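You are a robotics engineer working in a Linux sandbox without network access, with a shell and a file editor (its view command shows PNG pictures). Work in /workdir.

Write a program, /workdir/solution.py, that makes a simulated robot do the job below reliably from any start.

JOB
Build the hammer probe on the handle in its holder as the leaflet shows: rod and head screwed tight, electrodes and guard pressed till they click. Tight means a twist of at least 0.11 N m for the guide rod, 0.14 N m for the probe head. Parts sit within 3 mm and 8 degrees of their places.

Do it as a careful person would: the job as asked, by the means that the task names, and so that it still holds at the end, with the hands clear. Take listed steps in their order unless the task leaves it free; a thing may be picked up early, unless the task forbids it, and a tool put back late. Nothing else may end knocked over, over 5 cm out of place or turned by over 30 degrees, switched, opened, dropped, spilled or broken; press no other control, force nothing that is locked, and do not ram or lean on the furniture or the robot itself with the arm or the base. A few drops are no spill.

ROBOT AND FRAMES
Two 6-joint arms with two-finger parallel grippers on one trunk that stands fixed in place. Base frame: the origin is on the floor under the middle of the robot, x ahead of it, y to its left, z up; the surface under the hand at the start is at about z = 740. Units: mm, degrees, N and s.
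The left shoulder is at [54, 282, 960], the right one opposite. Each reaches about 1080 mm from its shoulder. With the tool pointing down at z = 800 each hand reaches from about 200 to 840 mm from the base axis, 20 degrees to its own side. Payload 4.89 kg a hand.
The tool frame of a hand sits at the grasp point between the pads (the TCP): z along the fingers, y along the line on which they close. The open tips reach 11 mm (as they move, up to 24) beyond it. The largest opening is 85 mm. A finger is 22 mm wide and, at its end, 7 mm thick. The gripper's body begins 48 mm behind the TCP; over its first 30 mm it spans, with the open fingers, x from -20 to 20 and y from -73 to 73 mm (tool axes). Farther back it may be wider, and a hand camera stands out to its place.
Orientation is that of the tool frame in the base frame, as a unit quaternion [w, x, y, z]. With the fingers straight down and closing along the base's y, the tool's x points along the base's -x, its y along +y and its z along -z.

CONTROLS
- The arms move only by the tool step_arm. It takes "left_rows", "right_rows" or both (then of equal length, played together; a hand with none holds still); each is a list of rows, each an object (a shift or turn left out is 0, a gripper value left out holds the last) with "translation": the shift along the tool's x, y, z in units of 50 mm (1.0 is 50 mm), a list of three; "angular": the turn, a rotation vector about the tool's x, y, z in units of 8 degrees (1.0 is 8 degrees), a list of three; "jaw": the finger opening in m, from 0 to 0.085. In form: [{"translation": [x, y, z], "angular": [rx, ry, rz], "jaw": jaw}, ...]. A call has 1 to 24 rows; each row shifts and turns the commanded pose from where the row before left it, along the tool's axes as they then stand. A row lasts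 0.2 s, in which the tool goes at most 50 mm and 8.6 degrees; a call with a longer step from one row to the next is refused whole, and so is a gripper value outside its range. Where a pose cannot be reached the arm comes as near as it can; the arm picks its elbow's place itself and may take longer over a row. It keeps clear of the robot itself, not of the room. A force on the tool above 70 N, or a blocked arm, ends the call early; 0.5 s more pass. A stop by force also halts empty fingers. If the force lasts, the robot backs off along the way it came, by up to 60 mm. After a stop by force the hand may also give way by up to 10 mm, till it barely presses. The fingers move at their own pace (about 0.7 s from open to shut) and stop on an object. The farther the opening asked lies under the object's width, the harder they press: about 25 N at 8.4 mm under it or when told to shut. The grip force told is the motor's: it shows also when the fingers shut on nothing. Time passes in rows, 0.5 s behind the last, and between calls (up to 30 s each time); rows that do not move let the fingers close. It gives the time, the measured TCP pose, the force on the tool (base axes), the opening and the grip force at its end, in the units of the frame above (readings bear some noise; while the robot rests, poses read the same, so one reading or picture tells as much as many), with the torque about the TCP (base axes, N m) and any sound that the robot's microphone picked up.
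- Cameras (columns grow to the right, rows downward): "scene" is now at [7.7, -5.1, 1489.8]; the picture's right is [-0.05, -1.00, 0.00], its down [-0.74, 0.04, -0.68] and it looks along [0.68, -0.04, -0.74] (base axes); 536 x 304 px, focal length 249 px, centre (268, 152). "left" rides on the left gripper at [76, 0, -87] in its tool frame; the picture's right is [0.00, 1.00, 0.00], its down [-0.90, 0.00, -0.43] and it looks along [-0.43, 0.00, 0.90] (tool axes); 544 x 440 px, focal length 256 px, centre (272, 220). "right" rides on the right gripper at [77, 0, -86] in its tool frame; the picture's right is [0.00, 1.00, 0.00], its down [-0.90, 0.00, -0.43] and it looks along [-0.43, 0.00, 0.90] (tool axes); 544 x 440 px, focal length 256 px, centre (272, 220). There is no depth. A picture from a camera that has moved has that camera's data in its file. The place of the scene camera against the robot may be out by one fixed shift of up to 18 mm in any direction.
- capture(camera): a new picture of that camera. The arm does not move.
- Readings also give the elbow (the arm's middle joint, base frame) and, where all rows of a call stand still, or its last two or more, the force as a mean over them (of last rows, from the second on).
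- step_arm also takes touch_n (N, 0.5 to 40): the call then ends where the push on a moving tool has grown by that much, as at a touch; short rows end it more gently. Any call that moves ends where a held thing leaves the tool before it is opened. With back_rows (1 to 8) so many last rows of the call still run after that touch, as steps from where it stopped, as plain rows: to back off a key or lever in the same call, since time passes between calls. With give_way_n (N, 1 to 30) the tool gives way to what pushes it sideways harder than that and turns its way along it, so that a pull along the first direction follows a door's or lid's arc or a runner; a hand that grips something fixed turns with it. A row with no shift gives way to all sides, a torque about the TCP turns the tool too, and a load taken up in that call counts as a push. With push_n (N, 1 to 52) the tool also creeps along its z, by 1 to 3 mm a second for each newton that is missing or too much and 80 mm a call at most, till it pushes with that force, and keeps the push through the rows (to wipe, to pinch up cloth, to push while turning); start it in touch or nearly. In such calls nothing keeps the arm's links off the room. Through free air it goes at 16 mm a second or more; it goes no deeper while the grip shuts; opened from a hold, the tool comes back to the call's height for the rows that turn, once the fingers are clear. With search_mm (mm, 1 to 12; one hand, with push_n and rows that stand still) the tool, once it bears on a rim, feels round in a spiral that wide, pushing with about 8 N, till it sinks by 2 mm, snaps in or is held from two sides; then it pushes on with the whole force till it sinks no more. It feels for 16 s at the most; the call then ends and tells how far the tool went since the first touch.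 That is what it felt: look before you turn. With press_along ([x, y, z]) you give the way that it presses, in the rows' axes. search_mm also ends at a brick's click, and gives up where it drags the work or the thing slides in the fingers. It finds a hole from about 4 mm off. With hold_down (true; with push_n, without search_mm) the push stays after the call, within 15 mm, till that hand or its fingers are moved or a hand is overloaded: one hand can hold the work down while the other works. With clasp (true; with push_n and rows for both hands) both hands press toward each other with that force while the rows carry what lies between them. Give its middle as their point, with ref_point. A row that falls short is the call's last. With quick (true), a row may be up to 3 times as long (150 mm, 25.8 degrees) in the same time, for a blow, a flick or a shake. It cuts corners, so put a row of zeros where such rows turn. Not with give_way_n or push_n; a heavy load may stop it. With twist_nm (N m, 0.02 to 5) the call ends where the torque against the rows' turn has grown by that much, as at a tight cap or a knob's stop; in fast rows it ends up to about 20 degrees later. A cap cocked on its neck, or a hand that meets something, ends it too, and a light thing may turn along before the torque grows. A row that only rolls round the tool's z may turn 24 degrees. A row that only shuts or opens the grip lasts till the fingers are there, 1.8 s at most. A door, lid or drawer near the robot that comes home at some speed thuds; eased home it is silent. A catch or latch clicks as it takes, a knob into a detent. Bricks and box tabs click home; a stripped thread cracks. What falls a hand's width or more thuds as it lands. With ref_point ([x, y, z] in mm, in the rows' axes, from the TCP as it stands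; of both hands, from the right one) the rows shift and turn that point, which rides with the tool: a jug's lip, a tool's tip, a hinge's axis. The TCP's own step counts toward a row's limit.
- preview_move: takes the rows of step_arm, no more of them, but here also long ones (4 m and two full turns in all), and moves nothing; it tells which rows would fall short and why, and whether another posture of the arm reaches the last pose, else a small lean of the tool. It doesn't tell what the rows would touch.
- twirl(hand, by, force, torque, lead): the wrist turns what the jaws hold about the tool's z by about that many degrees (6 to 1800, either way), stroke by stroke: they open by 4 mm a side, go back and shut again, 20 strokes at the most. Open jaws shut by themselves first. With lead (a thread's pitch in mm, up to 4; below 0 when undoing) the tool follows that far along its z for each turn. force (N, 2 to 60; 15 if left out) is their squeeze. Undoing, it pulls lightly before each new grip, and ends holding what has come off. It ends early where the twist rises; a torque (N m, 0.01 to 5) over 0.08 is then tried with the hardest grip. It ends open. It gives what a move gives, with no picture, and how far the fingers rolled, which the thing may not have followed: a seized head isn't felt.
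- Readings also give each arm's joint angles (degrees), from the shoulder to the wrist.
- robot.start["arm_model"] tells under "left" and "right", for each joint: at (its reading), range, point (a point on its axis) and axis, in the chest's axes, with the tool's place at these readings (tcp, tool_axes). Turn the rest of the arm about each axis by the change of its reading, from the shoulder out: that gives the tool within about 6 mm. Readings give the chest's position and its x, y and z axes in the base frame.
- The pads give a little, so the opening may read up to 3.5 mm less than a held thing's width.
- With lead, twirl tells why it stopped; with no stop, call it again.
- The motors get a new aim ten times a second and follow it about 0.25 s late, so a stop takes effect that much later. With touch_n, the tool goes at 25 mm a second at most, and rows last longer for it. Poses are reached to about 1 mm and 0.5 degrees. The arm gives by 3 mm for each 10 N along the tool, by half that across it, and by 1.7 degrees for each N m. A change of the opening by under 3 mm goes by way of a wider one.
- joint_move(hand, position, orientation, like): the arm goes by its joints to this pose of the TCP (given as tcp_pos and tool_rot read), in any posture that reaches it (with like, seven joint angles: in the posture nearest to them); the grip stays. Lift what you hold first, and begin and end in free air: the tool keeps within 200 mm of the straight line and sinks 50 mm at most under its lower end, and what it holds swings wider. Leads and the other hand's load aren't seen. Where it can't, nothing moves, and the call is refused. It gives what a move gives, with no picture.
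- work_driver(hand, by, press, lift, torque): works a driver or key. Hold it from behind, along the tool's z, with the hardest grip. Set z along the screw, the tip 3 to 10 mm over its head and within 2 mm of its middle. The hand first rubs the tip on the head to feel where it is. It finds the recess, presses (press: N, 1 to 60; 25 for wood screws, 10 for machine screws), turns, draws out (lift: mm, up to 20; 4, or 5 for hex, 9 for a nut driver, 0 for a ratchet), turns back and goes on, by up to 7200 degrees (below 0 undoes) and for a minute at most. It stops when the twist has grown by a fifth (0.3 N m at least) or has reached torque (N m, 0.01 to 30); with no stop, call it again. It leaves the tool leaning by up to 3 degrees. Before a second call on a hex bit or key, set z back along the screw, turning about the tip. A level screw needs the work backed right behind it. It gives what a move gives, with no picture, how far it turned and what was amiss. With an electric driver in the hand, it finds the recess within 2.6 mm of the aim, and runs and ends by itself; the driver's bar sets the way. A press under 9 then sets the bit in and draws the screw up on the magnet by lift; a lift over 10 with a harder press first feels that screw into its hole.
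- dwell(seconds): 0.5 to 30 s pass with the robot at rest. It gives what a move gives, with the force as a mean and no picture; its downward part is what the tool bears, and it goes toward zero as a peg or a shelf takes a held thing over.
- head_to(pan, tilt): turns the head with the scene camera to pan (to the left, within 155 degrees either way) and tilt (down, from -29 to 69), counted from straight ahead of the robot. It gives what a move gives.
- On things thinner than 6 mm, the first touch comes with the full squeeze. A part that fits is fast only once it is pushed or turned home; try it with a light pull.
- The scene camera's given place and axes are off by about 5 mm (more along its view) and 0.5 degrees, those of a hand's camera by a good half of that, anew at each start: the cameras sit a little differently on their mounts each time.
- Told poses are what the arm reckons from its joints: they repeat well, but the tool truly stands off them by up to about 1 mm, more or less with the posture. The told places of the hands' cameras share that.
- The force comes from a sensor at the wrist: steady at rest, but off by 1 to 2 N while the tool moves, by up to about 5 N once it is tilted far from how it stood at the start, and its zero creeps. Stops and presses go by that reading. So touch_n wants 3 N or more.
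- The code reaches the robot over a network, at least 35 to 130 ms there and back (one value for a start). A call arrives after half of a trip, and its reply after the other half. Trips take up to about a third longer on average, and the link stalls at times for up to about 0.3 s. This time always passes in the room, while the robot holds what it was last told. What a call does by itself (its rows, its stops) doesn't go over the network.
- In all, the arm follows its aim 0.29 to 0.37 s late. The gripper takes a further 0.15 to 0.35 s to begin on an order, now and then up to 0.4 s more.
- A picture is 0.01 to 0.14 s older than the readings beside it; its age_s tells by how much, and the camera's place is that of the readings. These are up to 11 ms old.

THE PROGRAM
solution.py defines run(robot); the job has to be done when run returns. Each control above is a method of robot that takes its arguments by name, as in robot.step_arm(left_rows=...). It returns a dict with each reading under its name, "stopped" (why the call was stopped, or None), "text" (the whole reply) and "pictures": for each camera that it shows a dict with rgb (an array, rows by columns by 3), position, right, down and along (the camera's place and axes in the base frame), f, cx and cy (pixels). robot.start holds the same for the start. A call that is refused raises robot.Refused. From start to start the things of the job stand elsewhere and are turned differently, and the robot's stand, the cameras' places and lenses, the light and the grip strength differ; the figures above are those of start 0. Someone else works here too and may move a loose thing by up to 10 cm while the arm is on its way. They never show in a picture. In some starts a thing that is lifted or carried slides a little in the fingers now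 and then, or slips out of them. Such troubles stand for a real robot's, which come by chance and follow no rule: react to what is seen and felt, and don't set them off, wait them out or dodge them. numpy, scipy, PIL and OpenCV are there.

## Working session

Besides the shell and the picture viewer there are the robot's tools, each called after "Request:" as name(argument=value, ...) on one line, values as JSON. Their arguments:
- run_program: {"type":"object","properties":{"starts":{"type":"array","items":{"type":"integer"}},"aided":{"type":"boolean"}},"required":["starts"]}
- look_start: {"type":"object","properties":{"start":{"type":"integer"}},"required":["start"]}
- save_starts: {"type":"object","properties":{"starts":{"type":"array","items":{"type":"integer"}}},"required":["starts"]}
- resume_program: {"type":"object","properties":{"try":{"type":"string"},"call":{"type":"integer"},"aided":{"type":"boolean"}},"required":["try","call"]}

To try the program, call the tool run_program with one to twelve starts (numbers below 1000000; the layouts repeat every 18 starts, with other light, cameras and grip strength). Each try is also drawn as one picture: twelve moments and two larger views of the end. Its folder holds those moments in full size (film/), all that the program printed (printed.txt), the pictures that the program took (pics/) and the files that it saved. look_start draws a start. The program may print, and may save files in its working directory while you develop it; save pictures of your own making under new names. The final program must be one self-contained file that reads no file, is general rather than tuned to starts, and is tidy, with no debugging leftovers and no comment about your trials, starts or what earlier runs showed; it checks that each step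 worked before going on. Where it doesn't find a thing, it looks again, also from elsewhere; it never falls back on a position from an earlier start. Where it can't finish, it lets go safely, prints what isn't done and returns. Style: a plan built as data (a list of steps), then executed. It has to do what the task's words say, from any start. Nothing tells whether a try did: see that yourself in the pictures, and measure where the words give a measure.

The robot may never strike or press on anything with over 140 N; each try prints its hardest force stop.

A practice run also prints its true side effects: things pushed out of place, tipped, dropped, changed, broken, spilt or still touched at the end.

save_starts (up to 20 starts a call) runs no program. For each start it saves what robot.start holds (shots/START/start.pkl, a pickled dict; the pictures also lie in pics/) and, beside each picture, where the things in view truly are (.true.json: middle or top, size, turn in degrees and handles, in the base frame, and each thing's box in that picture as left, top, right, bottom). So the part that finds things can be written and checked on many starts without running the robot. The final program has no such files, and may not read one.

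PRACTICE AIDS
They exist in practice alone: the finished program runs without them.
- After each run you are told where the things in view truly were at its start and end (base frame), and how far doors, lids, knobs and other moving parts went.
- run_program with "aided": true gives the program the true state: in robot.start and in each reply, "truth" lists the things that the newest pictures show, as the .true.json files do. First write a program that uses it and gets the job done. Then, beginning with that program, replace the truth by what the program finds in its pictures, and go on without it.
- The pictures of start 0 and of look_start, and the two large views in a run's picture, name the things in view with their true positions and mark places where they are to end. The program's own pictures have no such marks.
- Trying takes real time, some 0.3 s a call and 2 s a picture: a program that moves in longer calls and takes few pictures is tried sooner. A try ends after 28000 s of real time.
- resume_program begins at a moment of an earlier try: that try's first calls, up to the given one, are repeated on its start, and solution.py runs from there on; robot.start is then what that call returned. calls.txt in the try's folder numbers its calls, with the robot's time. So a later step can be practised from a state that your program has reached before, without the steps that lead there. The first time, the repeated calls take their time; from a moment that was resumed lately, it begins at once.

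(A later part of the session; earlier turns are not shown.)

Request:
resume_program(try="runs/011_start0", call=51, aided=true)

```text
start 0: the program ran to its end; ended at 464 s after 120 calls; force stops 0; side effects: none; picture: runs/015_start0/film.png
truly, at the start (base frame, mm): rubber buffer middle [520.0, 53.0, 755.0], turned -22.0 degrees; rubber buffer middle [744.0, -243.0, 755.0], turned -27.0 degrees; slide weight middle [783.0, 93.0, 780.0], turned 144.0 degrees; guide rod middle [589.0, 193.0, 771.0], turned 0.0 degrees; probe head middle [763.0, 162.0, 763.0], turned 96.0 degrees; electrode middle [800.0, 27.0, 771.0], turned 33.0 degrees; electrode middle [588.0, -78.0, 771.0], turned 41.0 degrees; electrode guard middle [864.0, 56.0, 774.0], turned -30.0 degrees; folded teal t-shirt middle [623.0, -408.0, 771.0], turned -89.0 degrees; folded teal t-shirt middle [617.0, -403.0, 750.0], turned -91.0 degrees; probe handle middle [710.0, 30.0, 788.0], turned -90.0 degrees; red long-sleeved top middle [750.0, 448.0, 768.0], its own corners (two of the hem, then the upper outer ends) [[763.0, 364.0, 744.0], [719.0, 373.0, 741.0], [677.0, 452.0, 755.0], [748.0, 508.0, 755.0]], the middle of its top edge [669.0, 469.0, 753.0], 15% lying open; hammer probe parts board middle [680.0, 30.0, 761.0], turned -90.0 degrees; yellow t-shirt middle [843.0, -395.0, 769.0], its own corners (two of the hem, then the upper outer ends) [[892.0, -415.0, 742.0], [826.0, -410.0, 741.0], [758.0, -416.0, 741.0], [909.0, -357.0, 741.0]], the middle of its top edge [789.0, -380.0, 762.0], 20% lying open
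truly, at the end (base frame, mm): rubber buffer middle [520.0, 53.0, 755.0], turned -22.0 degrees; rubber buffer middle [744.0, -243.0, 755.0], turned -27.0 degrees; slide weight middle [788.0, 105.0, 766.0], turned -162.0 degrees; guide rod middle [710.0, 30.0, 884.0], turned 84.0 degrees; probe head middle [710.0, 30.0, 954.0], turned -122.0 degrees; electrode middle [690.0, -39.0, 755.0], turned 167.0 degrees; electrode middle [716.0, 41.0, 983.0], turned 92.0 degrees; electrode guard middle [865.0, 56.0, 774.0], turned -30.0 degrees; folded teal t-shirt middle [623.0, -408.0, 771.0], turned -89.0 degrees; folded teal t-shirt middle [617.0, -403.0, 750.0], turned -91.0 degrees; red long-sleeved top middle [750.0, 448.0, 768.0], its own corners (two of the hem, then the upper outer ends) [[763.0, 364.0, 744.0], [719.0, 373.0, 741.0], [677.0, 452.0, 755.0], [748.0, 508.0, 755.0]], the middle of its top edge [669.0, 469.0, 753.0], 15% lying open; yellow t-shirt middle [843.0, -395.0, 769.0], its own corners (two of the hem, then the upper outer ends) [[892.0, -415.0, 742.0], [826.0, -410.0, 741.0], [758.0, -416.0, 741.0], [909.0, -357.0, 741.0]], the middle of its top edge [789.0, -380.0, 762.0], 20% lying open; probe handle middle [710.0, 30.0, 788.0], turned -90.0 degrees
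[ -2.   -1.3 -11.9] ang [-0.23  0.11  0.  ] F [-1.6, -1.0, 5.5] gap 34.8 
grip t 441.4 [586.2, -77.6, 772.5] F [-0.6, 3.7, 8.5] T [0.25, 0.09, 0.01] 11.5 24.8 []
move right [588.  -78.  813.5] err [ -1.6  -0.8 -14.8] ang [-0.69  0.23  0.  ] F [0.0, -0.5, -0.8] gap 11.5 
move right [ 588.  -78. 1050.] err [ -1.    0.6 -13.8] ang [-0.69  0.23  0.  ] F [-0.1, -0.2, -0.5] gap 11.5 
   TRUE electrode [690.0, -39.0, 755.0] 167.0 90 [748.0, 762.0] {}
   TRUE electrode [588.0, -77.0, 1035.0] 41.0 0 [1013.0, 1058.0] {}
move right [ 715.6   40.6 1038. ] err [ -1.    0.9 -15.9] ang [-0.47  0.13 -0.  ] F [0.1, -0.5, -0.3] gap 11.5 
move right [ 715.6   40.6 1006.5] err [ -1.   -0.4 -14.9] ang [-0.37  0.19 -0.1 ] F [-0.5, -0.6, 1.2] gap 11.5 
   TRUE probe head [710.0, 30.0, 954.0] -122.0 0 [939.0, 968.0] {}
   TRUE electrode [690.0, -39.0, 755.0] 167.0 90 [748.0, 762.0] {}
   TRUE electrode [715.0, 41.0, 991.0] 98.0 0 [968.0, 1013.0] {}
STOP t: 450.5 | tcp_pos: [714.6, 40.4, 991.6] | ft_force: [-0.1, -0.6, 0.9] | ft_torque: [0.06, -0.01, 0.0] | finger_gap: 11.5 | grip_force: 24.5 | stopped in row 3 (right hand): the force on the tool changed by as much as was asked; the commanded pose now lies on the row's line, as far along as the tool got
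move right [715.6  40.6 983. ] err [-1.  -0.2  8.6] ang [-0.47  0.13 -0.1 ] F [-0.1, -0.6, 0.9] gap 11.5 
touch t 450.5 [714.6, 40.4, 991.6] F [-0.1, -0.6, 0.9] T [0.06, -0.01, 0.0] 11.5 24.5 ['stopped in row 3 (right hand): the force on the tool changed by as muc']
   TRUE electrode [690.0, -39.0, 755.0] 167.0 90 [748.0, 762.0] {}
   TRUE electrode [715.0, 42.0, 991.0] 98.0 0 [968.0, 1013.0] {}
push 8 t 452.4 [715.4, 40.9, 991.4] F [-0.2, -0.3, 7.5] T [0.02, -0.07, 0.0] 11.5 24.8 []
push 14 t 454.2 [715.6, 41.1, 991.3] F [0.1, -0.7, 12.5] T [0.08, -0.08, -0.01] 11.5 25.1 []
push 20 t 455.9 [715.1, 40.8, 991.1] F [0.5, -0.8, 21.0] T [0.11, -0.11, 0.01] 11.5 25.3 []
push 28 t 457.7 [715.9, 41.1, 990.9] F [0.4, 0.0, 27.7] T [0.03, -0.14, 0.01] 11.5 24.6 []
   TRUE electrode [690.0, -39.0, 755.0] 167.0 90 [748.0, 762.0] {}
   TRUE electrode [717.0, 42.0, 990.0] 98.0 1 [968.0, 1013.0] {}
move right [ 715.6   40.6 1058. ] err [ -0.8  -0.5 -16.2] ang [-0.4   0.96 -0.01] F [-0.2, -0.2, -0.1] gap 24.5 
   TRUE electrode [690.0, -39.0, 755.0] 167.0 90 [748.0, 762.0] {}
   TRUE electrode [716.0, 41.0, 983.0] 92.0 0 [961.0, 1006.0] {}
move right [ 560. -330. 1060.] err [ -1.5  -0.4 -11.5] ang [-0.11  0.8  -0.11] F [-0.1, 0.0, -0.4] gap 24.5
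```

```bash
cd /workdir; d=$(ls -d runs/* | tail -1); grep -v "^move\|guide rod" $d/printed.txt | cut -c1-210
```

```text
# step_arm {} 
     t: 285.6 | tcp_pos: [705.4, 37.6, 819.6] | ft_force: [-1.1, -0.5, -0.6] | mean force: [-1.09, -0.26, -0.54] | ft_torque: [-0.06, -0.08, 0.15] | finger_gap: 55.2 | grip_force: 0.0
grip t 294.6 [762.5, 161.5, 772.9] F [-0.4, -0.4, 2.9] T [-0.01, 0.1, -0.01] 0.0 15.1 []
STOP t: 295.7 | tcp_pos: [762.6, 162.7, 775.1] | ft_force: [0.0, 0.0, -0.4] | ft_torque: [-0.02, 0.05, 0.0] | finger_gap: 0.0 | grip_force: 18.9 | stopped in row 3 (left hand): the held thing left the tool; the
   TRUE probe head [779.0, 251.0, 763.0] 94.0 0 [749.0, 778.0] {}
grip t 305.5 [779.2, 250.5, 773.1] F [-0.2, 0.0, 0.1] T [0.0, 0.02, -0.01] 46.0 25.0 []
   TRUE probe head [778.0, 251.0, 1041.0] 94.0 0 [1027.0, 1056.0] {}
# step_arm {} 
     t: 317.7 | tcp_pos: [707.1, 19.2, 813.2] | ft_force: [1.9, 0.4, -0.4] | mean force: [1.65, 0.39, -0.62] | ft_torque: [0.1, 0.02, 0.13] | finger_gap: 31.5 | grip_force: 24.7
   TRUE probe head [711.0, 30.0, 971.0] -126.0 0 [956.0, 985.0] {}
STOP t: 325.7 | tcp_pos: [709.6, 30.0, 969.3] | ft_force: [-0.7, -0.1, 0.9] | ft_torque: [0.04, 0.05, 0.01] | finger_gap: 46.0 | grip_force: 24.4 | stopped in row 8 (left hand): the force on the tool changed by
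touch t 325.7 [709.6, 30.0, 969.3] F [-0.7, -0.1, 0.9] T [0.04, 0.05, 0.01] 46.0 24.4 ['stopped in row 8 (left hand): the force on the tool changed by as much']
   TRUE probe head [710.0, 30.0, 960.0] -126.0 0 [945.0, 974.0] {}
turn j6=-151 t 329.8 [710.4, 29.6, 968.2] F [-2.1, 0.2, 3.8] T [0.04, 0.16, 0.0] 45.5 24.3 []
   TRUE probe head [711.0, 30.0, 958.0] -78.0 0 [944.0, 973.0] {}
back t 335.5 [710.6, 29.7, 966.7] F [0.0, -0.4, -0.2] T [0.04, 0.01, 0.0] 54.0 0.1 []
turn j6=-151 t 341.5 [710.1, 29.9, 965.5] F [-0.1, -0.2, 3.6] T [-0.02, 0.06, 0.02] 45.5 25.2 []
   TRUE probe head [709.0, 30.0, 957.0] -30.0 0 [943.0, 972.0] {}
back t 346.4 [710.0, 29.2, 964.3] F [0.3, -0.2, 0.4] T [0.01, 0.08, 0.0] 53.5 0.1 []
turn j6=-151 t 353.2 [709.9, 30.1, 962.9] F [0.1, -0.1, 4.0] T [0.04, 0.09, 0.02] 45.2 24.7 []
   TRUE probe head [709.0, 30.0, 956.0] 18.0 0 [941.0, 970.0] {}
back t 358.7 [710.1, 29.4, 961.4] F [0.0, -0.2, -0.3] T [0.01, 0.03, -0.01] 54.5 0.0 []
turn j6=-151 t 365.1 [710.1, 29.8, 960.3] F [-0.2, -0.2, 3.6] T [0.03, 0.08, 0.03] 46.0 24.6 []
   TRUE probe head [709.0, 30.0, 955.0] 66.0 0 [940.0, 969.0] {}
back t 370.0 [709.9, 29.8, 958.3] F [0.2, -0.3, -0.3] T [0.02, 0.06, 0.0] 54.0 0.1 []
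turn j6=-20 t 374.9 [709.7, 29.8, 957.7] F [-0.4, -0.9, 0.2] T [0.1, 0.03, -0.04] 45.2 24.6 ['stopped in row 9 (left hand): the torque grew by the amount asked; the']
   TRUE probe head [710.0, 29.0, 954.0] -113.0 0 [939.0, 969.0] {}
dwell [-0.04, 0.03, 0.16] t 376.2 [709.7, 29.8, 957.7] F [-0.5, -0.2, -0.3] T [0.03, 0.0, -0.07] 45.2 24.4 []
dwell [-0.04, 0.06, 0.02] t 378.3 [709.7, 29.8, 957.7] F [-0.4, 0.0, 0.0] T [0.0, -0.01, 0.08] 45.2 24.9 []
dwell [0.01, 0.05, 0.01] t 380.4 [709.7, 29.8, 957.7] F [-0.4, -0.2, -0.3] T [0.03, -0.02, 0.11] 45.2 24.0 []
dwell [-0.05, 0.02, -0.04] t 382.5 [709.7, 29.8, 957.7] F [-0.4, 0.1, -0.5] T [-0.02, -0.01, 0.13] 45.2 24.9 []
open [-0.1, 0.02, 0.13] t 383.9 [709.7, 29.8, 957.7] F [-0.1, -0.1, -0.3] T [0.01, 0.0, -0.01] 66.0 0.0 []
   TRUE probe head [710.0, 30.0, 954.0] -122.0 0 [939.0, 968.0] {}
   TRUE probe handle [709.0, 30.0, 788.0] -90.0 0 [749.0, 827.0] {}
# step_arm {} 
     t: 387.9 | tcp_pos: [707.4, 19.0, 813.5] | ft_force: [1.2, 1.2, -0.3] | mean force: [1.06, 1.08, -0.39] | ft_torque: [-0.05, 0.06, 0.16] | finger_gap: 54.8 | grip_force: 0.0
   TRUE probe head [709.0, 30.0, 954.0] -122.0 0 [939.0, 968.0] {}
grip t 409.0 [799.8, 15.7, 782.0] F [0.0, -0.7, -0.3] T [0.1, 0.01, 0.01] 11.5 24.9 []
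   TRUE electrode [800.0, 25.0, 1039.0] 33.0 0 [1016.0, 1061.0] {}
   TRUE electrode [588.0, -78.0, 771.0] 41.0 0 [749.0, 794.0] {}
   TRUE probe head [709.0, 30.0, 954.0] -122.0 0 [939.0, 968.0] {}
   TRUE electrode [696.0, -2.0, 996.0] -179.0 0 [973.0, 1018.0] {}
   TRUE electrode [588.0, -78.0, 771.0] 41.0 0 [749.0, 794.0] {}
STOP t: 422.1 | tcp_pos: [702.0, 7.4, 991.7] | ft_force: [-0.1, -0.5, 0.9] | ft_torque: [0.05, -0.02, 0.01] | finger_gap: 11.5 | grip_force: 25.2 | stopped in row 10 (right hand): the force on the tool changed 
touch t 422.1 [702.0, 7.4, 991.7] F [-0.1, -0.5, 0.9] T [0.05, -0.02, 0.01] 11.5 25.2 ['stopped in row 10 (right hand): the force on the tool changed by as mu']
   TRUE electrode [696.0, -1.0, 981.0] -179.0 0 [959.0, 1004.0] {}
   TRUE electrode [588.0, -78.0, 771.0] 41.0 0 [749.0, 794.0] {}
push 8 t 424.0 [702.2, 7.6, 991.5] F [-0.5, -1.4, 7.7] T [0.15, 0.06, 0.02] 11.5 24.3 []
push 14 t 425.7 [702.9, 7.8, 991.3] F [-1.8, -2.0, 14.6] T [0.24, 0.03, 0.03] 11.5 24.5 []
push 20 t 427.5 [702.7, 7.5, 991.1] F [-1.5, -1.7, 18.8] T [0.23, 0.11, 0.03] 11.5 24.5 []
push 28 t 429.3 [702.6, 7.7, 990.9] F [-2.0, -2.7, 27.9] T [0.35, 0.13, 0.01] 11.5 25.1 []
   TRUE electrode [697.0, -1.0, 980.0] -179.0 1 [958.0, 1003.0] {}
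   TRUE electrode [588.0, -78.0, 771.0] 41.0 0 [749.0, 794.0] {}
   TRUE electrode [690.0, -39.0, 755.0] 167.0 90 [748.0, 762.0] {}
   TRUE electrode [588.0, -78.0, 771.0] 41.0 0 [749.0, 794.0] {}
grip t 441.4 [586.2, -77.6, 772.5] F [-0.6, 3.7, 8.5] T [0.25, 0.09, 0.01] 11.5 24.8 []
   TRUE electrode [690.0, -39.0, 755.0] 167.0 90 [748.0, 762.0] {}
   TRUE electrode [588.0, -77.0, 1035.0] 41.0 0 [1013.0, 1058.0] {}
   TRUE probe head [710.0, 30.0, 954.0] -122.0 0 [939.0, 968.0] {}
   TRUE electrode [690.0, -39.0, 755.0] 167.0 90 [748.0, 762.0] {}
   TRUE electrode [715.0, 41.0, 991.0] 98.0 0 [968.0, 1013.0] {}
STOP t: 450.5 | tcp_pos: [714.6, 40.4, 991.6] | ft_force: [-0.1, -0.6, 0.9] | ft_torque: [0.06, -0.01, 0.0] | finger_gap: 11.5 | grip_force: 24.5 | stopped in row 3 (right hand): the force on the tool changed b
touch t 450.5 [714.6, 40.4, 991.6] F [-0.1, -0.6, 0.9] T [0.06, -0.01, 0.0] 11.5 24.5 ['stopped in row 3 (right hand): the force on the tool changed by as muc']
   TRUE electrode [690.0, -39.0, 755.0] 167.0 90 [748.0, 762.0] {}
   TRUE electrode [715.0, 42.0, 991.0] 98.0 0 [968.0, 1013.0] {}
push 8 t 452.4 [715.4, 40.9, 991.4] F [-0.2, -0.3, 7.5] T [0.02, -0.07, 0.0] 11.5 24.8 []
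push 14 t 454.2 [715.6, 41.1, 991.3] F [0.1, -0.7, 12.5] T [0.08, -0.08, -0.01] 11.5 25.1 []
push 20 t 455.9 [715.1, 40.8, 991.1] F [0.5, -0.8, 21.0] T [0.11, -0.11, 0.01] 11.5 25.3 []
push 28 t 457.7 [715.9, 41.1, 990.9] F [0.4, 0.0, 27.7] T [0.03, -0.14, 0.01] 11.5 24.6 []
   TRUE electrode [690.0, -39.0, 755.0] 167.0 90 [748.0, 762.0] {}
   TRUE electrode [717.0, 42.0, 990.0] 98.0 1 [968.0, 1013.0] {}
   TRUE electrode [690.0, -39.0, 755.0] 167.0 90 [748.0, 762.0] {}
   TRUE electrode [716.0, 41.0, 983.0] 92.0 0 [961.0, 1006.0] {}
```

```bash
cd /workdir && ls && cat dev/base.py && ls dev runs
```

```text
dev
pics
runs
shots
solution.py
start0
import numpy as np, cv2, json, pickle
from scipy.spatial.transform import Rotation as Rot
np.set_printoptions(suppress=True,precision=2)
def unit(v):
    v=np.asarray(v,float); return v/np.linalg.norm(v)
def quat2R(q):
    return Rot.from_quat([q[1],q[2],q[3],q[0]]).as_matrix()
def R2quat(R):
    q=Rot.from_matrix(R).as_quat(); return [float(q[3]),float(q[0]),float(q[1]),float(q[2])]
def rv(v): return Rot.from_rotvec(np.radians(np.asarray(v,float))).as_matrix()
DOWN=np.diag([-1.,1,-1])
def down(yaw=0,pitch=0):
    return rv([0,0,yaw])@rv([0,-pitch,0])@DOWN
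CAM=np.array([76.5,0,-86.5]); 
def A(*v): return np.array(v,float)
def brief(r,h):
    keep=[l for l in r['text'].split('\n') if not l.startswith(('left' if h=='right' else 'right','chest','head pan',h+'_elbow',h+'_tool_rot',h+' joints',h+'_joint'))]
    return ' | '.join(keep).replace(h+'_','')
class Bot:
    def __init__(s,robot):
        s.r=robot; s.last=robot.start; s.n=0
        s.cmd={h:s.pose(h) for h in('left','right')}
    def call(s,name,**k):
        r=getattr(s.r,name)(**k); s.last={**s.last,**r}; return r
    def act(s,h,name,sync=True,**k):
        r=s.call(name,**k); print('#',name,{a:b for a,b in k.items() if 'rows' not in a},'\n    ',brief(r,h))
        if sync: s.cmd[h]=s.pose(h)
        return r
    def pose(s,h):
        return np.array(s.last[h+'_tcp_pos'],float),quat2R(s.last[h+'_tool_rot'])
    def rows(s,h,p,R,speed=45,turn=8,jaw=None,start=None):
        p0,R0=start or s.cmd[h]
        p=np.asarray(p,float)
        w=Rot.from_matrix(R0.T@R).as_rotvec()
        n=int(max(1,np.ceil(np.linalg.norm(p-p0)/speed),np.ceil(np.degrees(np.linalg.norm(w))/turn)))
        out=[]
        for i in range(n):
            Ri=R0@Rot.from_rotvec(w*i/n).as_matrix()
            row={'translation':(Ri.T@(p-p0)/n/50).tolist(),'angular':(np.degrees(w)/n/8).tolist()}
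            if jaw is not None: row['jaw']=jaw/1000
            out.append(row)
        return out
    def move(s,h,p,R=None,speed=45,turn=8,jaw=None,**k):
        if R is None: R=s.cmd[h][1]
        rows=s.rows(h,p,R,speed,turn,jaw)
        s.cmd[h]=(np.asarray(p,float),R)
        for i in range(0,len(rows),24):
            r=s.call('step_arm',**{h+'_rows':rows[i:i+24]},**k)
            if r['stopped']: print('STOP',brief(r,h)); s.cmd[h]=s.pose(h); break
        pp,RR=s.pose(h)
        print('move',h,np.round(p,1),'err',np.round(pp-p,1), 'ang',np.degrees(Rot.from_matrix(RR@R.T).as_rotvec()),'F',r[h+'_ft_force'],'gap',r[h+'_finger_gap'],r.get('sound',''))
        return r
    def jaw(s,h,g):
        return s.act(h,'step_arm',sync=False,**{h+'_rows':[{'jaw':g/1000}]})
    def snap(s,cam,name=None,show=None):
        r=s.call('capture',camera=cam)
        pic=r['pictures'][cam]
        if name:
            pickle.dump({'pic':pic,'truth':r.get('truth'),'read':{k:v for k,v in s.last.items() if k not in('pictures','truth')}},open(name+'.pkl','wb'))
            cv2.imwrite(name+'.png',pic['rgb'][:,:,::-1])
        if show: s.show(show)
        return pic
    def show(s,names):
        for t in s.last['truth']:
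            if t["name"].split()[-1] in names.split(): print('   TRUE',t['name'],t['centre'],t['yaw'],t['tilt'],t['foot_top_z'],{k:v for k,v in t.items() if k not in('name','centre','size','yaw','tilt','foot_top_z','box')})
    def lookat(s,h,target,dist,R,row=150,**k):
        a=np.radians(25.4)
        ang=a+np.arctan((row-220)/256.)
        d=R@np.array([-np.sin(ang),0,np.cos(ang)])
        p=np.asarray(target,float)-d*dist-R@CAM
        return s.move(h,p,R,**k)
dev:
base.py
e1.py
e10.py
e11.py
e2.py
e3.py
e4.py
e5.py
e6.py
e7.py
e8.py
e9.py
mont.py
zoom.py

runs:
002_start1
003_start0
004_start0
005_start0
006_start18
007_start0
008_start0
009_start0
010_start0
011_start0
012_start0
013_start0
014_start0
015_start0
```

```bash
cd /workdir && cat dev/e11.py && cat dev/zoom.py && cat dev/mont.py && cat dev/e9.py
```

```text
import time
def run(robot):
    b=Bot(robot)
    t0=time.time()
    def st(tag,h):
        r=b.last; print(tag,'t',r['t'],r[h+'_tcp_pos'],'F',r[h+'_ft_force'],'T',r[h+'_ft_torque'],r[h+'_finger_gap'],r[h+'_grip_force'],[l[:70] for l in r['text'].split('\n') if not l.startswith(('left_','right_','chest','head','t:','left j','right j'))])
    def true(n): return [t for t in b.last['truth'] if t['name'].split()[-1]==n]
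    home={'left':A(560,330,1060),'right':A(560,-330,1060)}
    b.move('right',[710,30,1020],down(0),jaw=45)
    b.move('right',home['right'])
    b.jaw('left',55)
    p,R=b.cmd['left']; b.move('left',p-R[:,2]*70+A(0,0,40))
    def pick(h,xy,z,wide,jaw,R,name):
        for k in range(3):
            b.move(h,[xy[0],xy[1],900],R,jaw=wide); b.snap(h,name+'_0')
            xy=min([t['centre'][:2] for t in true(name.rstrip('12'))],key=lambda c:np.hypot(c[0]-xy[0],c[1]-xy[1]))
            b.move(h,[xy[0],xy[1],z+30],speed=30); b.move(h,[xy[0],xy[1],z],speed=15); b.snap(h,name+'_1')
            b.call('step_arm',**{h+'_rows':[{'jaw':jaw/1000}]}); st('grip',h)
            b.move(h,[xy[0],xy[1],z+30],speed=6)
            b.move(h,[xy[0],xy[1],1050],speed=30); b.snap(h,name+'_2',name.rstrip('12'))
            if b.last[h+'_finger_gap']>jaw+2: return
    pick('left',[763,162],772.5,66,0,down(0),'head')
    RR=down(80,50); g=A(710,30,804)-RR[:,2]*15
    b.move('right',g-RR[:,2]*70+A(0,0,80),RR,jaw=55); b.move('right',g-RR[:,2]*60); b.move('right',g,speed=15); b.jaw('right',0)
    h='left'
    b.move(h,[710,30,1030],down(140)); b.move(h,[710,30,951+23.5+5]); b.snap(h,'head_3','head rod'); b.snap('right','head_3r')
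    b.move(h,[710,30,960],speed=2,touch_n=5); st('touch',h)
    b.snap(h,None,'head rod')
    for i in range(10):
        j=b.last['left_joint angles'][6]; n=int((j+168)/24)
        b.call('step_arm',left_rows=[{'angular':[0,0,3]}]*n,push_n=4,twist_nm=0.1); st('turn j6=%.0f'%b.last['left_joint angles'][6],h)
        stop=b.last['stopped']
        b.snap(h,'head_t%d'%i,'head rod')
        if stop: break
        j=b.last['left_joint angles'][6]; n=int((168-j)/24)
        b.call('step_arm',left_rows=[{'jaw':0.054}])
        b.call('step_arm',left_rows=[{'angular':[0,0,-3]}]*n); st('back',h)
        b.call('step_arm',left_rows=[{'jaw':0}])
    for i in range(4):
        b.call('dwell',seconds=0.5); st('dwell %s'%b.last['right_ft_torque'],h)
        if i<3: b.call('step_arm',left_rows=[{'angular':[0,0,0.4]}])
    b.call('step_arm',left_rows=[{'jaw':0.066}]); st('open %s'%b.last['right_ft_torque'],h)
    b.snap(h,'head_9','head rod handle')
    b.cmd[h]=b.pose(h)
    b.move(h,[710,30,1050]); b.snap(h,'head_10')
    j=b.last['left_joint angles'][6]; n=int(abs(j)/24)
    if n: b.call('step_arm',left_rows=[{'angular':[0,0,3*np.sign(j)]}]*n)
    b.cmd[h]=b.pose(h)
    b.jaw('right',55); b.move('right',g-RR[:,2]*70+A(0,0,40)); b.move('right',home['right'],down(0))
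    b.move(h,[730,30,1020],down(0)); b.snap(h,'head_11','head'); H=true('head')[0]
    b.move(h,home[h],down(0))
    ya=H['yaw']; c=A(*H['centre'][:2],H['foot_top_z'][1]); u=A(np.cos(np.radians(ya)),np.sin(np.radians(ya)),0)
    yw=(ya+90)%180-90
    h='right'
    for k,(xy,R) in enumerate([([800,27],down(-90)),([588,-78],down(0))]):
        name='electrode%d'%(k+1)
        if k==0: b.move(h,[800,-60,1050],R); b.move(h,[800,27,1050])
        pick(h,xy,749+10.5+24,35,0,R,name)
        s=c+u*12.5*(1-2*k)
        b.move(h,s+A(0,0,70),down(yw)); b.move(h,s+A(0,0,34.5+4)); b.snap(h,name+'_3','electrode head')
        b.move(h,s+A(0,0,15),speed=2,touch_n=4); st('touch',h); b.snap(h,None,'electrode')
        for f in (8,14,20,28):
            r=b.call('step_arm',right_rows=[{}]*5,push_n=f); st('push %d'%f,h)
            if 'click' in r['text']: break
        b.snap(h,name+'_4','electrode')
        b.call('step_arm',right_rows=[{'jaw':0.024}]); b.cmd[h]=b.pose(h)
        b.move(h,s+A(0,0,90)); b.snap(h,name+'_5','electrode'); 
        if k==0: b.move(h,[588,-78,1050],down(0))
    b.move(h,home[h],down(0))
import pickle,numpy as np,cv2,sys
def proj(pic,P):
    d=np.asarray(P,float)-pic['position']
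    z=d@pic['along']
    return np.stack([pic['cx']+pic['f']*(d@pic['right'])/z,pic['cy']+pic['f']*(d@pic['down'])/z],-1)
def ortho(pic,c,u,v,hw,hh,s=6):
    # resample on the plane through c spanned by u, v; s px per mm
    X,Y=np.meshgrid(np.arange(-hw*s,hw*s+1)/s,np.arange(-hh*s,hh*s+1)/s)
    P=np.asarray(c,float)+X[...,None]*np.asarray(u,float)+Y[...,None]*np.asarray(v,float)
    q=proj(pic,P).astype(np.float32)-0.5
    im=cv2.remap(np.ascontiguousarray(pic['rgb'][:,:,::-1]),q[...,0],q[...,1],cv2.INTER_CUBIC)
    for x in range(-hw//5*5,hw+1,5):
        cv2.line(im,((x+hw)*s,0),((x+hw)*s,14 if x%10==0 else 7),(0,255,0),1)
        if x%10==0: cv2.putText(im,str(x),((x+hw)*s-8,26),0,0.4,(0,255,0),1)
    for y in range(-hh//5*5,hh+1,5):
        cv2.line(im,(0,(y+hh)*s),(14 if y%10==0 else 7,(y+hh)*s),(0,255,0),1)
        if y%10==0: cv2.putText(im,str(y),(16,(y+hh)*s+4),0,0.4,(0,255,0),1)
    cv2.drawMarker(im,(hw*s,hh*s),(255,0,255),cv2.MARKER_CROSS,14,1)
    return im
def load(f): return pickle.load(open(f,'rb'))['pic']
import sys
from PIL import Image, ImageDraw
# usage: mont.py out cols scale rot files...
out,cols,sc,rot=sys.argv[1],int(sys.argv[2]),float(sys.argv[3]),int(sys.argv[4])
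fs=sys.argv[5:]
ims=[Image.open(f).convert('RGB') for f in fs]
ims=[i.rotate(rot).resize((int(i.width*sc),int(i.height*sc)),Image.LANCZOS) for i in ims]
w=max(i.width for i in ims);h=max(i.height for i in ims)
W=Image.new('RGB',(w*cols,h*((len(ims)+cols-1)//cols)))
for k,i in enumerate(ims):
    ImageDraw.Draw(i).text((3,3),'/'.join(fs[k].split('/')[-3:]),fill=(0,255,0))
    W.paste(i,((k%cols)*w,(k//cols)*h))
W.save(out)
import time
def run(robot):
    b=Bot(robot)
    h='right'
    def st(tag):
        r=b.last; print(tag,'t',r['t'],'real',round(time.time()-t0),r['right_tcp_pos'],'F',r['right_ft_force'],'T',r['right_ft_torque'],'LT',r['left_ft_torque'][2],r['right_finger_gap'],r['right_grip_force'],r['stopped'] and r['stopped'][:60],[(k,v) for k,v in r.items() if 'sound' in k or 'hear' in k])
    t0=time.time()
    b.move(h,[710,30,1020],down(60),jaw=45)
    b.jaw('left',55)
    RL=down(-85,50)
    g=A(710,30,802)-RL[:,2]*15
    b.move('left',g,RL,speed=10,turn=4)
    b.jaw('left',0)
    RR=down(105,50)
    C=A(710,30,842)
    g=C-RR[:,2]*16
    b.move(h,g-RR[:,2]*70+A(0,-20,80),RR)
    b.move(h,g-RR[:,2]*60,RR)
    b.snap(h,'a0')
    b.move(h,g,RR,speed=15); st('at')
    b.call('step_arm',right_rows=[{'jaw':0}]); st('shut')
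    b.snap(h,'a1');b.snap('left','a2','rod handle')
    yaw=105
    for i in range(14):
        yaw-=2 if i<6 else 5
        RR=down(yaw,50)
        rows=b.rows(h,C-RR[:,2]*16,RR); b.cmd[h]=(C-RR[:,2]*16,RR)
        r=b.call('step_arm',right_rows=rows); st('yaw %d'%yaw)
        if i%3==2: b.snap('left',None,'rod handle')
    print(r['text'])
```

View /workdir/start0/pics/000_scene.png

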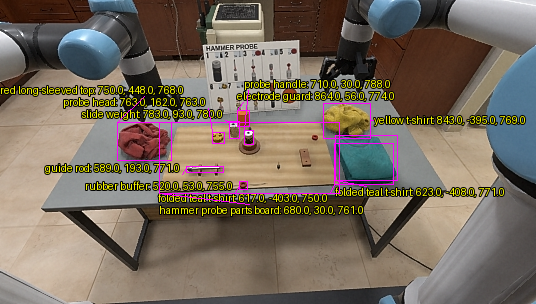

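```bash
cd /workdir && ls runs/005_start0 runs/015_start0 runs/014_start0 runs/013_start0 shots/0 shots/0/pics && cat shots/0/pics/*scene*.true.json | head -c 5000; cat runs/015_start0/calls.txt | cut -c1-150 | tail -80
```

```text
runs/005_start0:
block.pkl
block.png
buf.pkl
buf.png
calls.txt
el.pkl
el.png
film
film.png
handle.pkl
handle.png
handle2.pkl
handle2.png
head.pkl
head.png
head2.pkl
head2.png
l0.pkl
l0.png
l1.pkl
l1.png
l2.pkl
l2.png
l3.pkl
l3.png
pics
printed.txt
rod.pkl
rod.png
rod2.pkl
rod2.png
solution.py
weight.pkl
weight.png

runs/013_start0:
a0.pkl
a0.png
a1.pkl
a1.png
a2.pkl
a2.png
calls.txt
film
film.png
pics
printed.txt
solution.py

runs/014_start0:
buffer1_0.pkl
buffer1_0.png
buffer1_1.pkl
buffer1_1.png
buffer1_2.pkl
buffer1_2.png
buffer1_3.pkl
buffer1_3.png
buffer1_4.pkl
buffer1_4.png
buffer2_0.pkl
buffer2_0.png
buffer2_1.pkl
buffer2_1.png
buffer2_2.pkl
buffer2_2.png
buffer2_3.pkl
buffer2_3.png
buffer2_4.pkl
buffer2_4.png
calls.txt
film
film.png
head_0.pkl
head_0.png
head_1.pkl
head_1.png
head_2.pkl
head_2.png
head_3.pkl
head_3.png
head_3r.pkl
head_3r.png
head_9.pkl
head_9.png
head_t0.pkl
head_t0.png
head_t1.pkl
head_t1.png
pics
printed.txt
solution.py
weight_0.pkl
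weight_0.png
weight_1.pkl
weight_1.png
weight_2.pkl
weight_2.png
weight_3.pkl
weight_3.png
weight_4.pkl
weight_4.png

runs/015_start0:
calls.txt
electrode1_0.pkl
electrode1_0.png
electrode1_1.pkl
electrode1_1.png
electrode1_2.pkl
electrode1_2.png
electrode1_3.pkl
electrode1_3.png
electrode1_4.pkl
electrode1_4.png
electrode1_5.pkl
electrode1_5.png
electrode2_0.pkl
electrode2_0.png
electrode2_1.pkl
electrode2_1.png
electrode2_2.pkl
electrode2_2.png
electrode2_3.pkl
electrode2_3.png
electrode2_4.pkl
electrode2_4.png
electrode2_5.pkl
electrode2_5.png
film
film.png
head_0.pkl
head_0.png
head_1.pkl
head_1.png
head_10.pkl
head_10.png
head_11.pkl
head_11.png
head_2.pkl
head_2.png
head_3.pkl
head_3.png
head_3r.pkl
head_3r.png
head_9.pkl
head_9.png
head_t0.pkl
head_t0.png
head_t1.pkl
head_t1.png
head_t2.pkl
head_t2.png
head_t3.pkl
head_t3.png
head_t4.pkl
head_t4.png
pics
printed.txt
solution.py

shots/0:
pics
start.pkl

shots/0/pics:
000_left.json
000_left.png
000_left.true.json
000_right.json
000_right.png
000_right.true.json
000_scene.json
000_scene.png
000_scene.true.json
{"time_s": 0.0, "things": [{"name": "rubber buffer", "centre": [520.0, 53.0, 755.0], "size": [26.0, 26.0, 12.0], "yaw": -22.0, "tilt": 0, "foot_top_z": [749.0, 761.0], "box": [239, 181, 247, 189]}, {"name": "rubber buffer", "centre": [744.0, -243.0, 755.0], "size": [26.0, 26.0, 12.0], "yaw": -27.0, "tilt": 0, "foot_top_z": [749.0, 761.0]}, {"name": "slide weight", "centre": [783.0, 93.0, 780.0], "size": [36.0, 36.0, 62.0], "yaw": 144.0, "tilt": 0, "foot_top_z": [749.0, 811.0], "box": [229, 121, 239, 138]}, {"name": "guide rod", "centre": [589.0, 193.0, 771.0], "size": [22.0, 22.0, 134.0], "yaw": 0.0, "tilt": 90, "foot_top_z": [758.0, 784.0], "box": [186, 166, 223, 172]}, {"name": "probe head", "centre": [763.0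, 162.0, 763.0], "size": [46.0, 46.0, 29.0], "yaw": 96.0, "tilt": 0, "foot_top_z": [749.0, 778.0], "box": [212, 132, 224, 143]}, {"name": "electrode", "centre": [800.0, 27.0, 771.0], "size": [12.0, 12.0, 45.0], "yaw": 33.0, "tilt": 0, "foot_top_z": [749.0, 794.0]}, {"name": "electrode", "centre": [588.0, -78.0, 771.0], "size": [12.0, 12.0, 45.0], "yaw": 41.0, "tilt": 0, "foot_top_z": [749.0, 794.0]}, {"name": "electrode guard", "centre": [864.0, 56.0, 774.0], "size": [50.0, 50.0, 56.0], "yaw": -30.0, "tilt": 17, "foot_top_z": [737.0, 811.0], "box": [237, 110, 249, 126]}, {"name": "folded teal t-shirt", "centre": [623.0, -408.0, 771.0], "size": [189.0, 229.0, 21.0], "yaw": -89.0, "tilt": 0, "foot_top_z": [761.0, 782.0], "box": [335, 135, 397, 180]}, {"name": "folded teal t-shirt", "centre": [617.0, -403.0, 750.0], "size": [189.0, 229.0, 21.0], "yaw": -91.0, "tilt": 0, "foot_top_z": [740.0, 761.0], "box": [334, 143, 393, 184]}, {"name": "probe handle", "centre": [710.0, 30.0, 788.0], "size": [32.0, 32.0, 78.0], "yaw": -90.0, "tilt": 0, "foot_top_z": [749.0, 827.0], "box": [244, 130, 253, 144]}, {"name": "red long-sleeved top", "centre": [750.0, 448.0, 768.0], "corners": [[802.0, 374.0, 765.0], [828.0, 507.0, 745.0], [725.0, 549.0, 768.0], [665.0, 405.0, 751.0]], "top_z": 832.0, "own_corners": [[763.0, 364.0, 744.0], [719.0, 373.0, 741.0], [677.0, 452.0, 755.0], [748.0, 508.0, 755.0]], "lies_open": 0.15, "neck": [669.0, 469.0, 753.0], "box": [117, 122, 171, 160]}, {"name": "hammer probe parts board", "centre": [680.0, 30.0, 761.0], "size": [634.0, 340.0, 43.0], "yaw": -90.0, "tilt": 0, "foot_top_z": [740.0, 783.0], "box": [159, 122, 339, 193]}, {"name": "yellow t-shirt", "centre": [843.0, -395.0, 769.0], "corners": [[840.0, -504.0, 742.0], [940.0, -430.0, 742.0], [851.0, -297.0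, 776.0], [746.0, -401.0, 746.0]], "top_z": 831.0, "own_corners": [[892.0, -415.0, 742.0], [826.0, -410.0, 741.0], [758.0, -416.0, 741.0], [909.0, -357.0, 741.0]], "lies_open": 0.2, "neck": [789.0, -380.0, 762.0], "box": [323, 103, 370, 138]}]}92 346.4 s step_arm
93 348.4 s step_arm
94 353.2 s step_arm
95 353.4 s capture
96 355.4 s step_arm
97 358.7 s step_arm
98 360.7 s step_arm
99 365.1 s step_arm
100 365.2 s capture
101 366.6 s step_arm
102 370.0 s step_arm
103 372.2 s step_arm
104 374.9 s step_arm
105 375.1 s capture
106 376.2 s dwell
107 377.2 s step_arm
108 378.3 s dwell
109 379.3 s step_arm
110 380.4 s dwell
111 381.4 s step_arm
112 382.5 s dwell
113 383.9 s step_arm
114 384.1 s capture
115 385.4 s step_arm
116 385.6 s capture
117 386.6 s step_arm
118 387.9 s step_arm
119 389.3 s step_arm
120 392.5 s step_arm
121 394.1 s step_arm
122 394.2 s capture
123 396.6 s step_arm
124 400.7 s step_arm
125 402.0 s step_arm
126 404.6 s step_arm
127 404.7 s capture
128 406.1 s step_arm
129 407.3 s step_arm
130 407.4 s capture
131 409.0 s step_arm
132 410.8 s step_arm
133 413.4 s step_arm
134 413.5 s capture
135 418.3 s step_arm
136 419.2 s step_arm
137 419.3 s capture
138 422.1 s step_arm
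139 422.2 s capture
140 424.0 s step_arm
141 425.7 s step_arm
142 427.5 s step_arm
143 429.3 s step_arm
144 429.4 s capture
145 431.7 s step_arm
146 432.9 s step_arm
147 433.0 s capture
148 435.4 s step_arm
149 437.0 s step_arm
150 437.1 s capture
151 438.5 s step_arm
152 439.6 s step_arm
153 439.8 s capture
154 441.4 s step_arm
155 443.1 s step_arm
156 445.5 s step_arm
157 445.6 s capture
158 448.1 s step_arm
159 449.1 s step_arm
160 449.2 s capture
161 450.5 s step_arm
162 450.6 s capture
163 452.4 s step_arm
164 454.2 s step_arm
165 455.9 s step_arm
166 457.7 s step_arm
167 457.8 s capture
168 460.1 s step_arm
169 461.3 s step_arm
170 461.4 s capture
171 464.0 s step_arm
```

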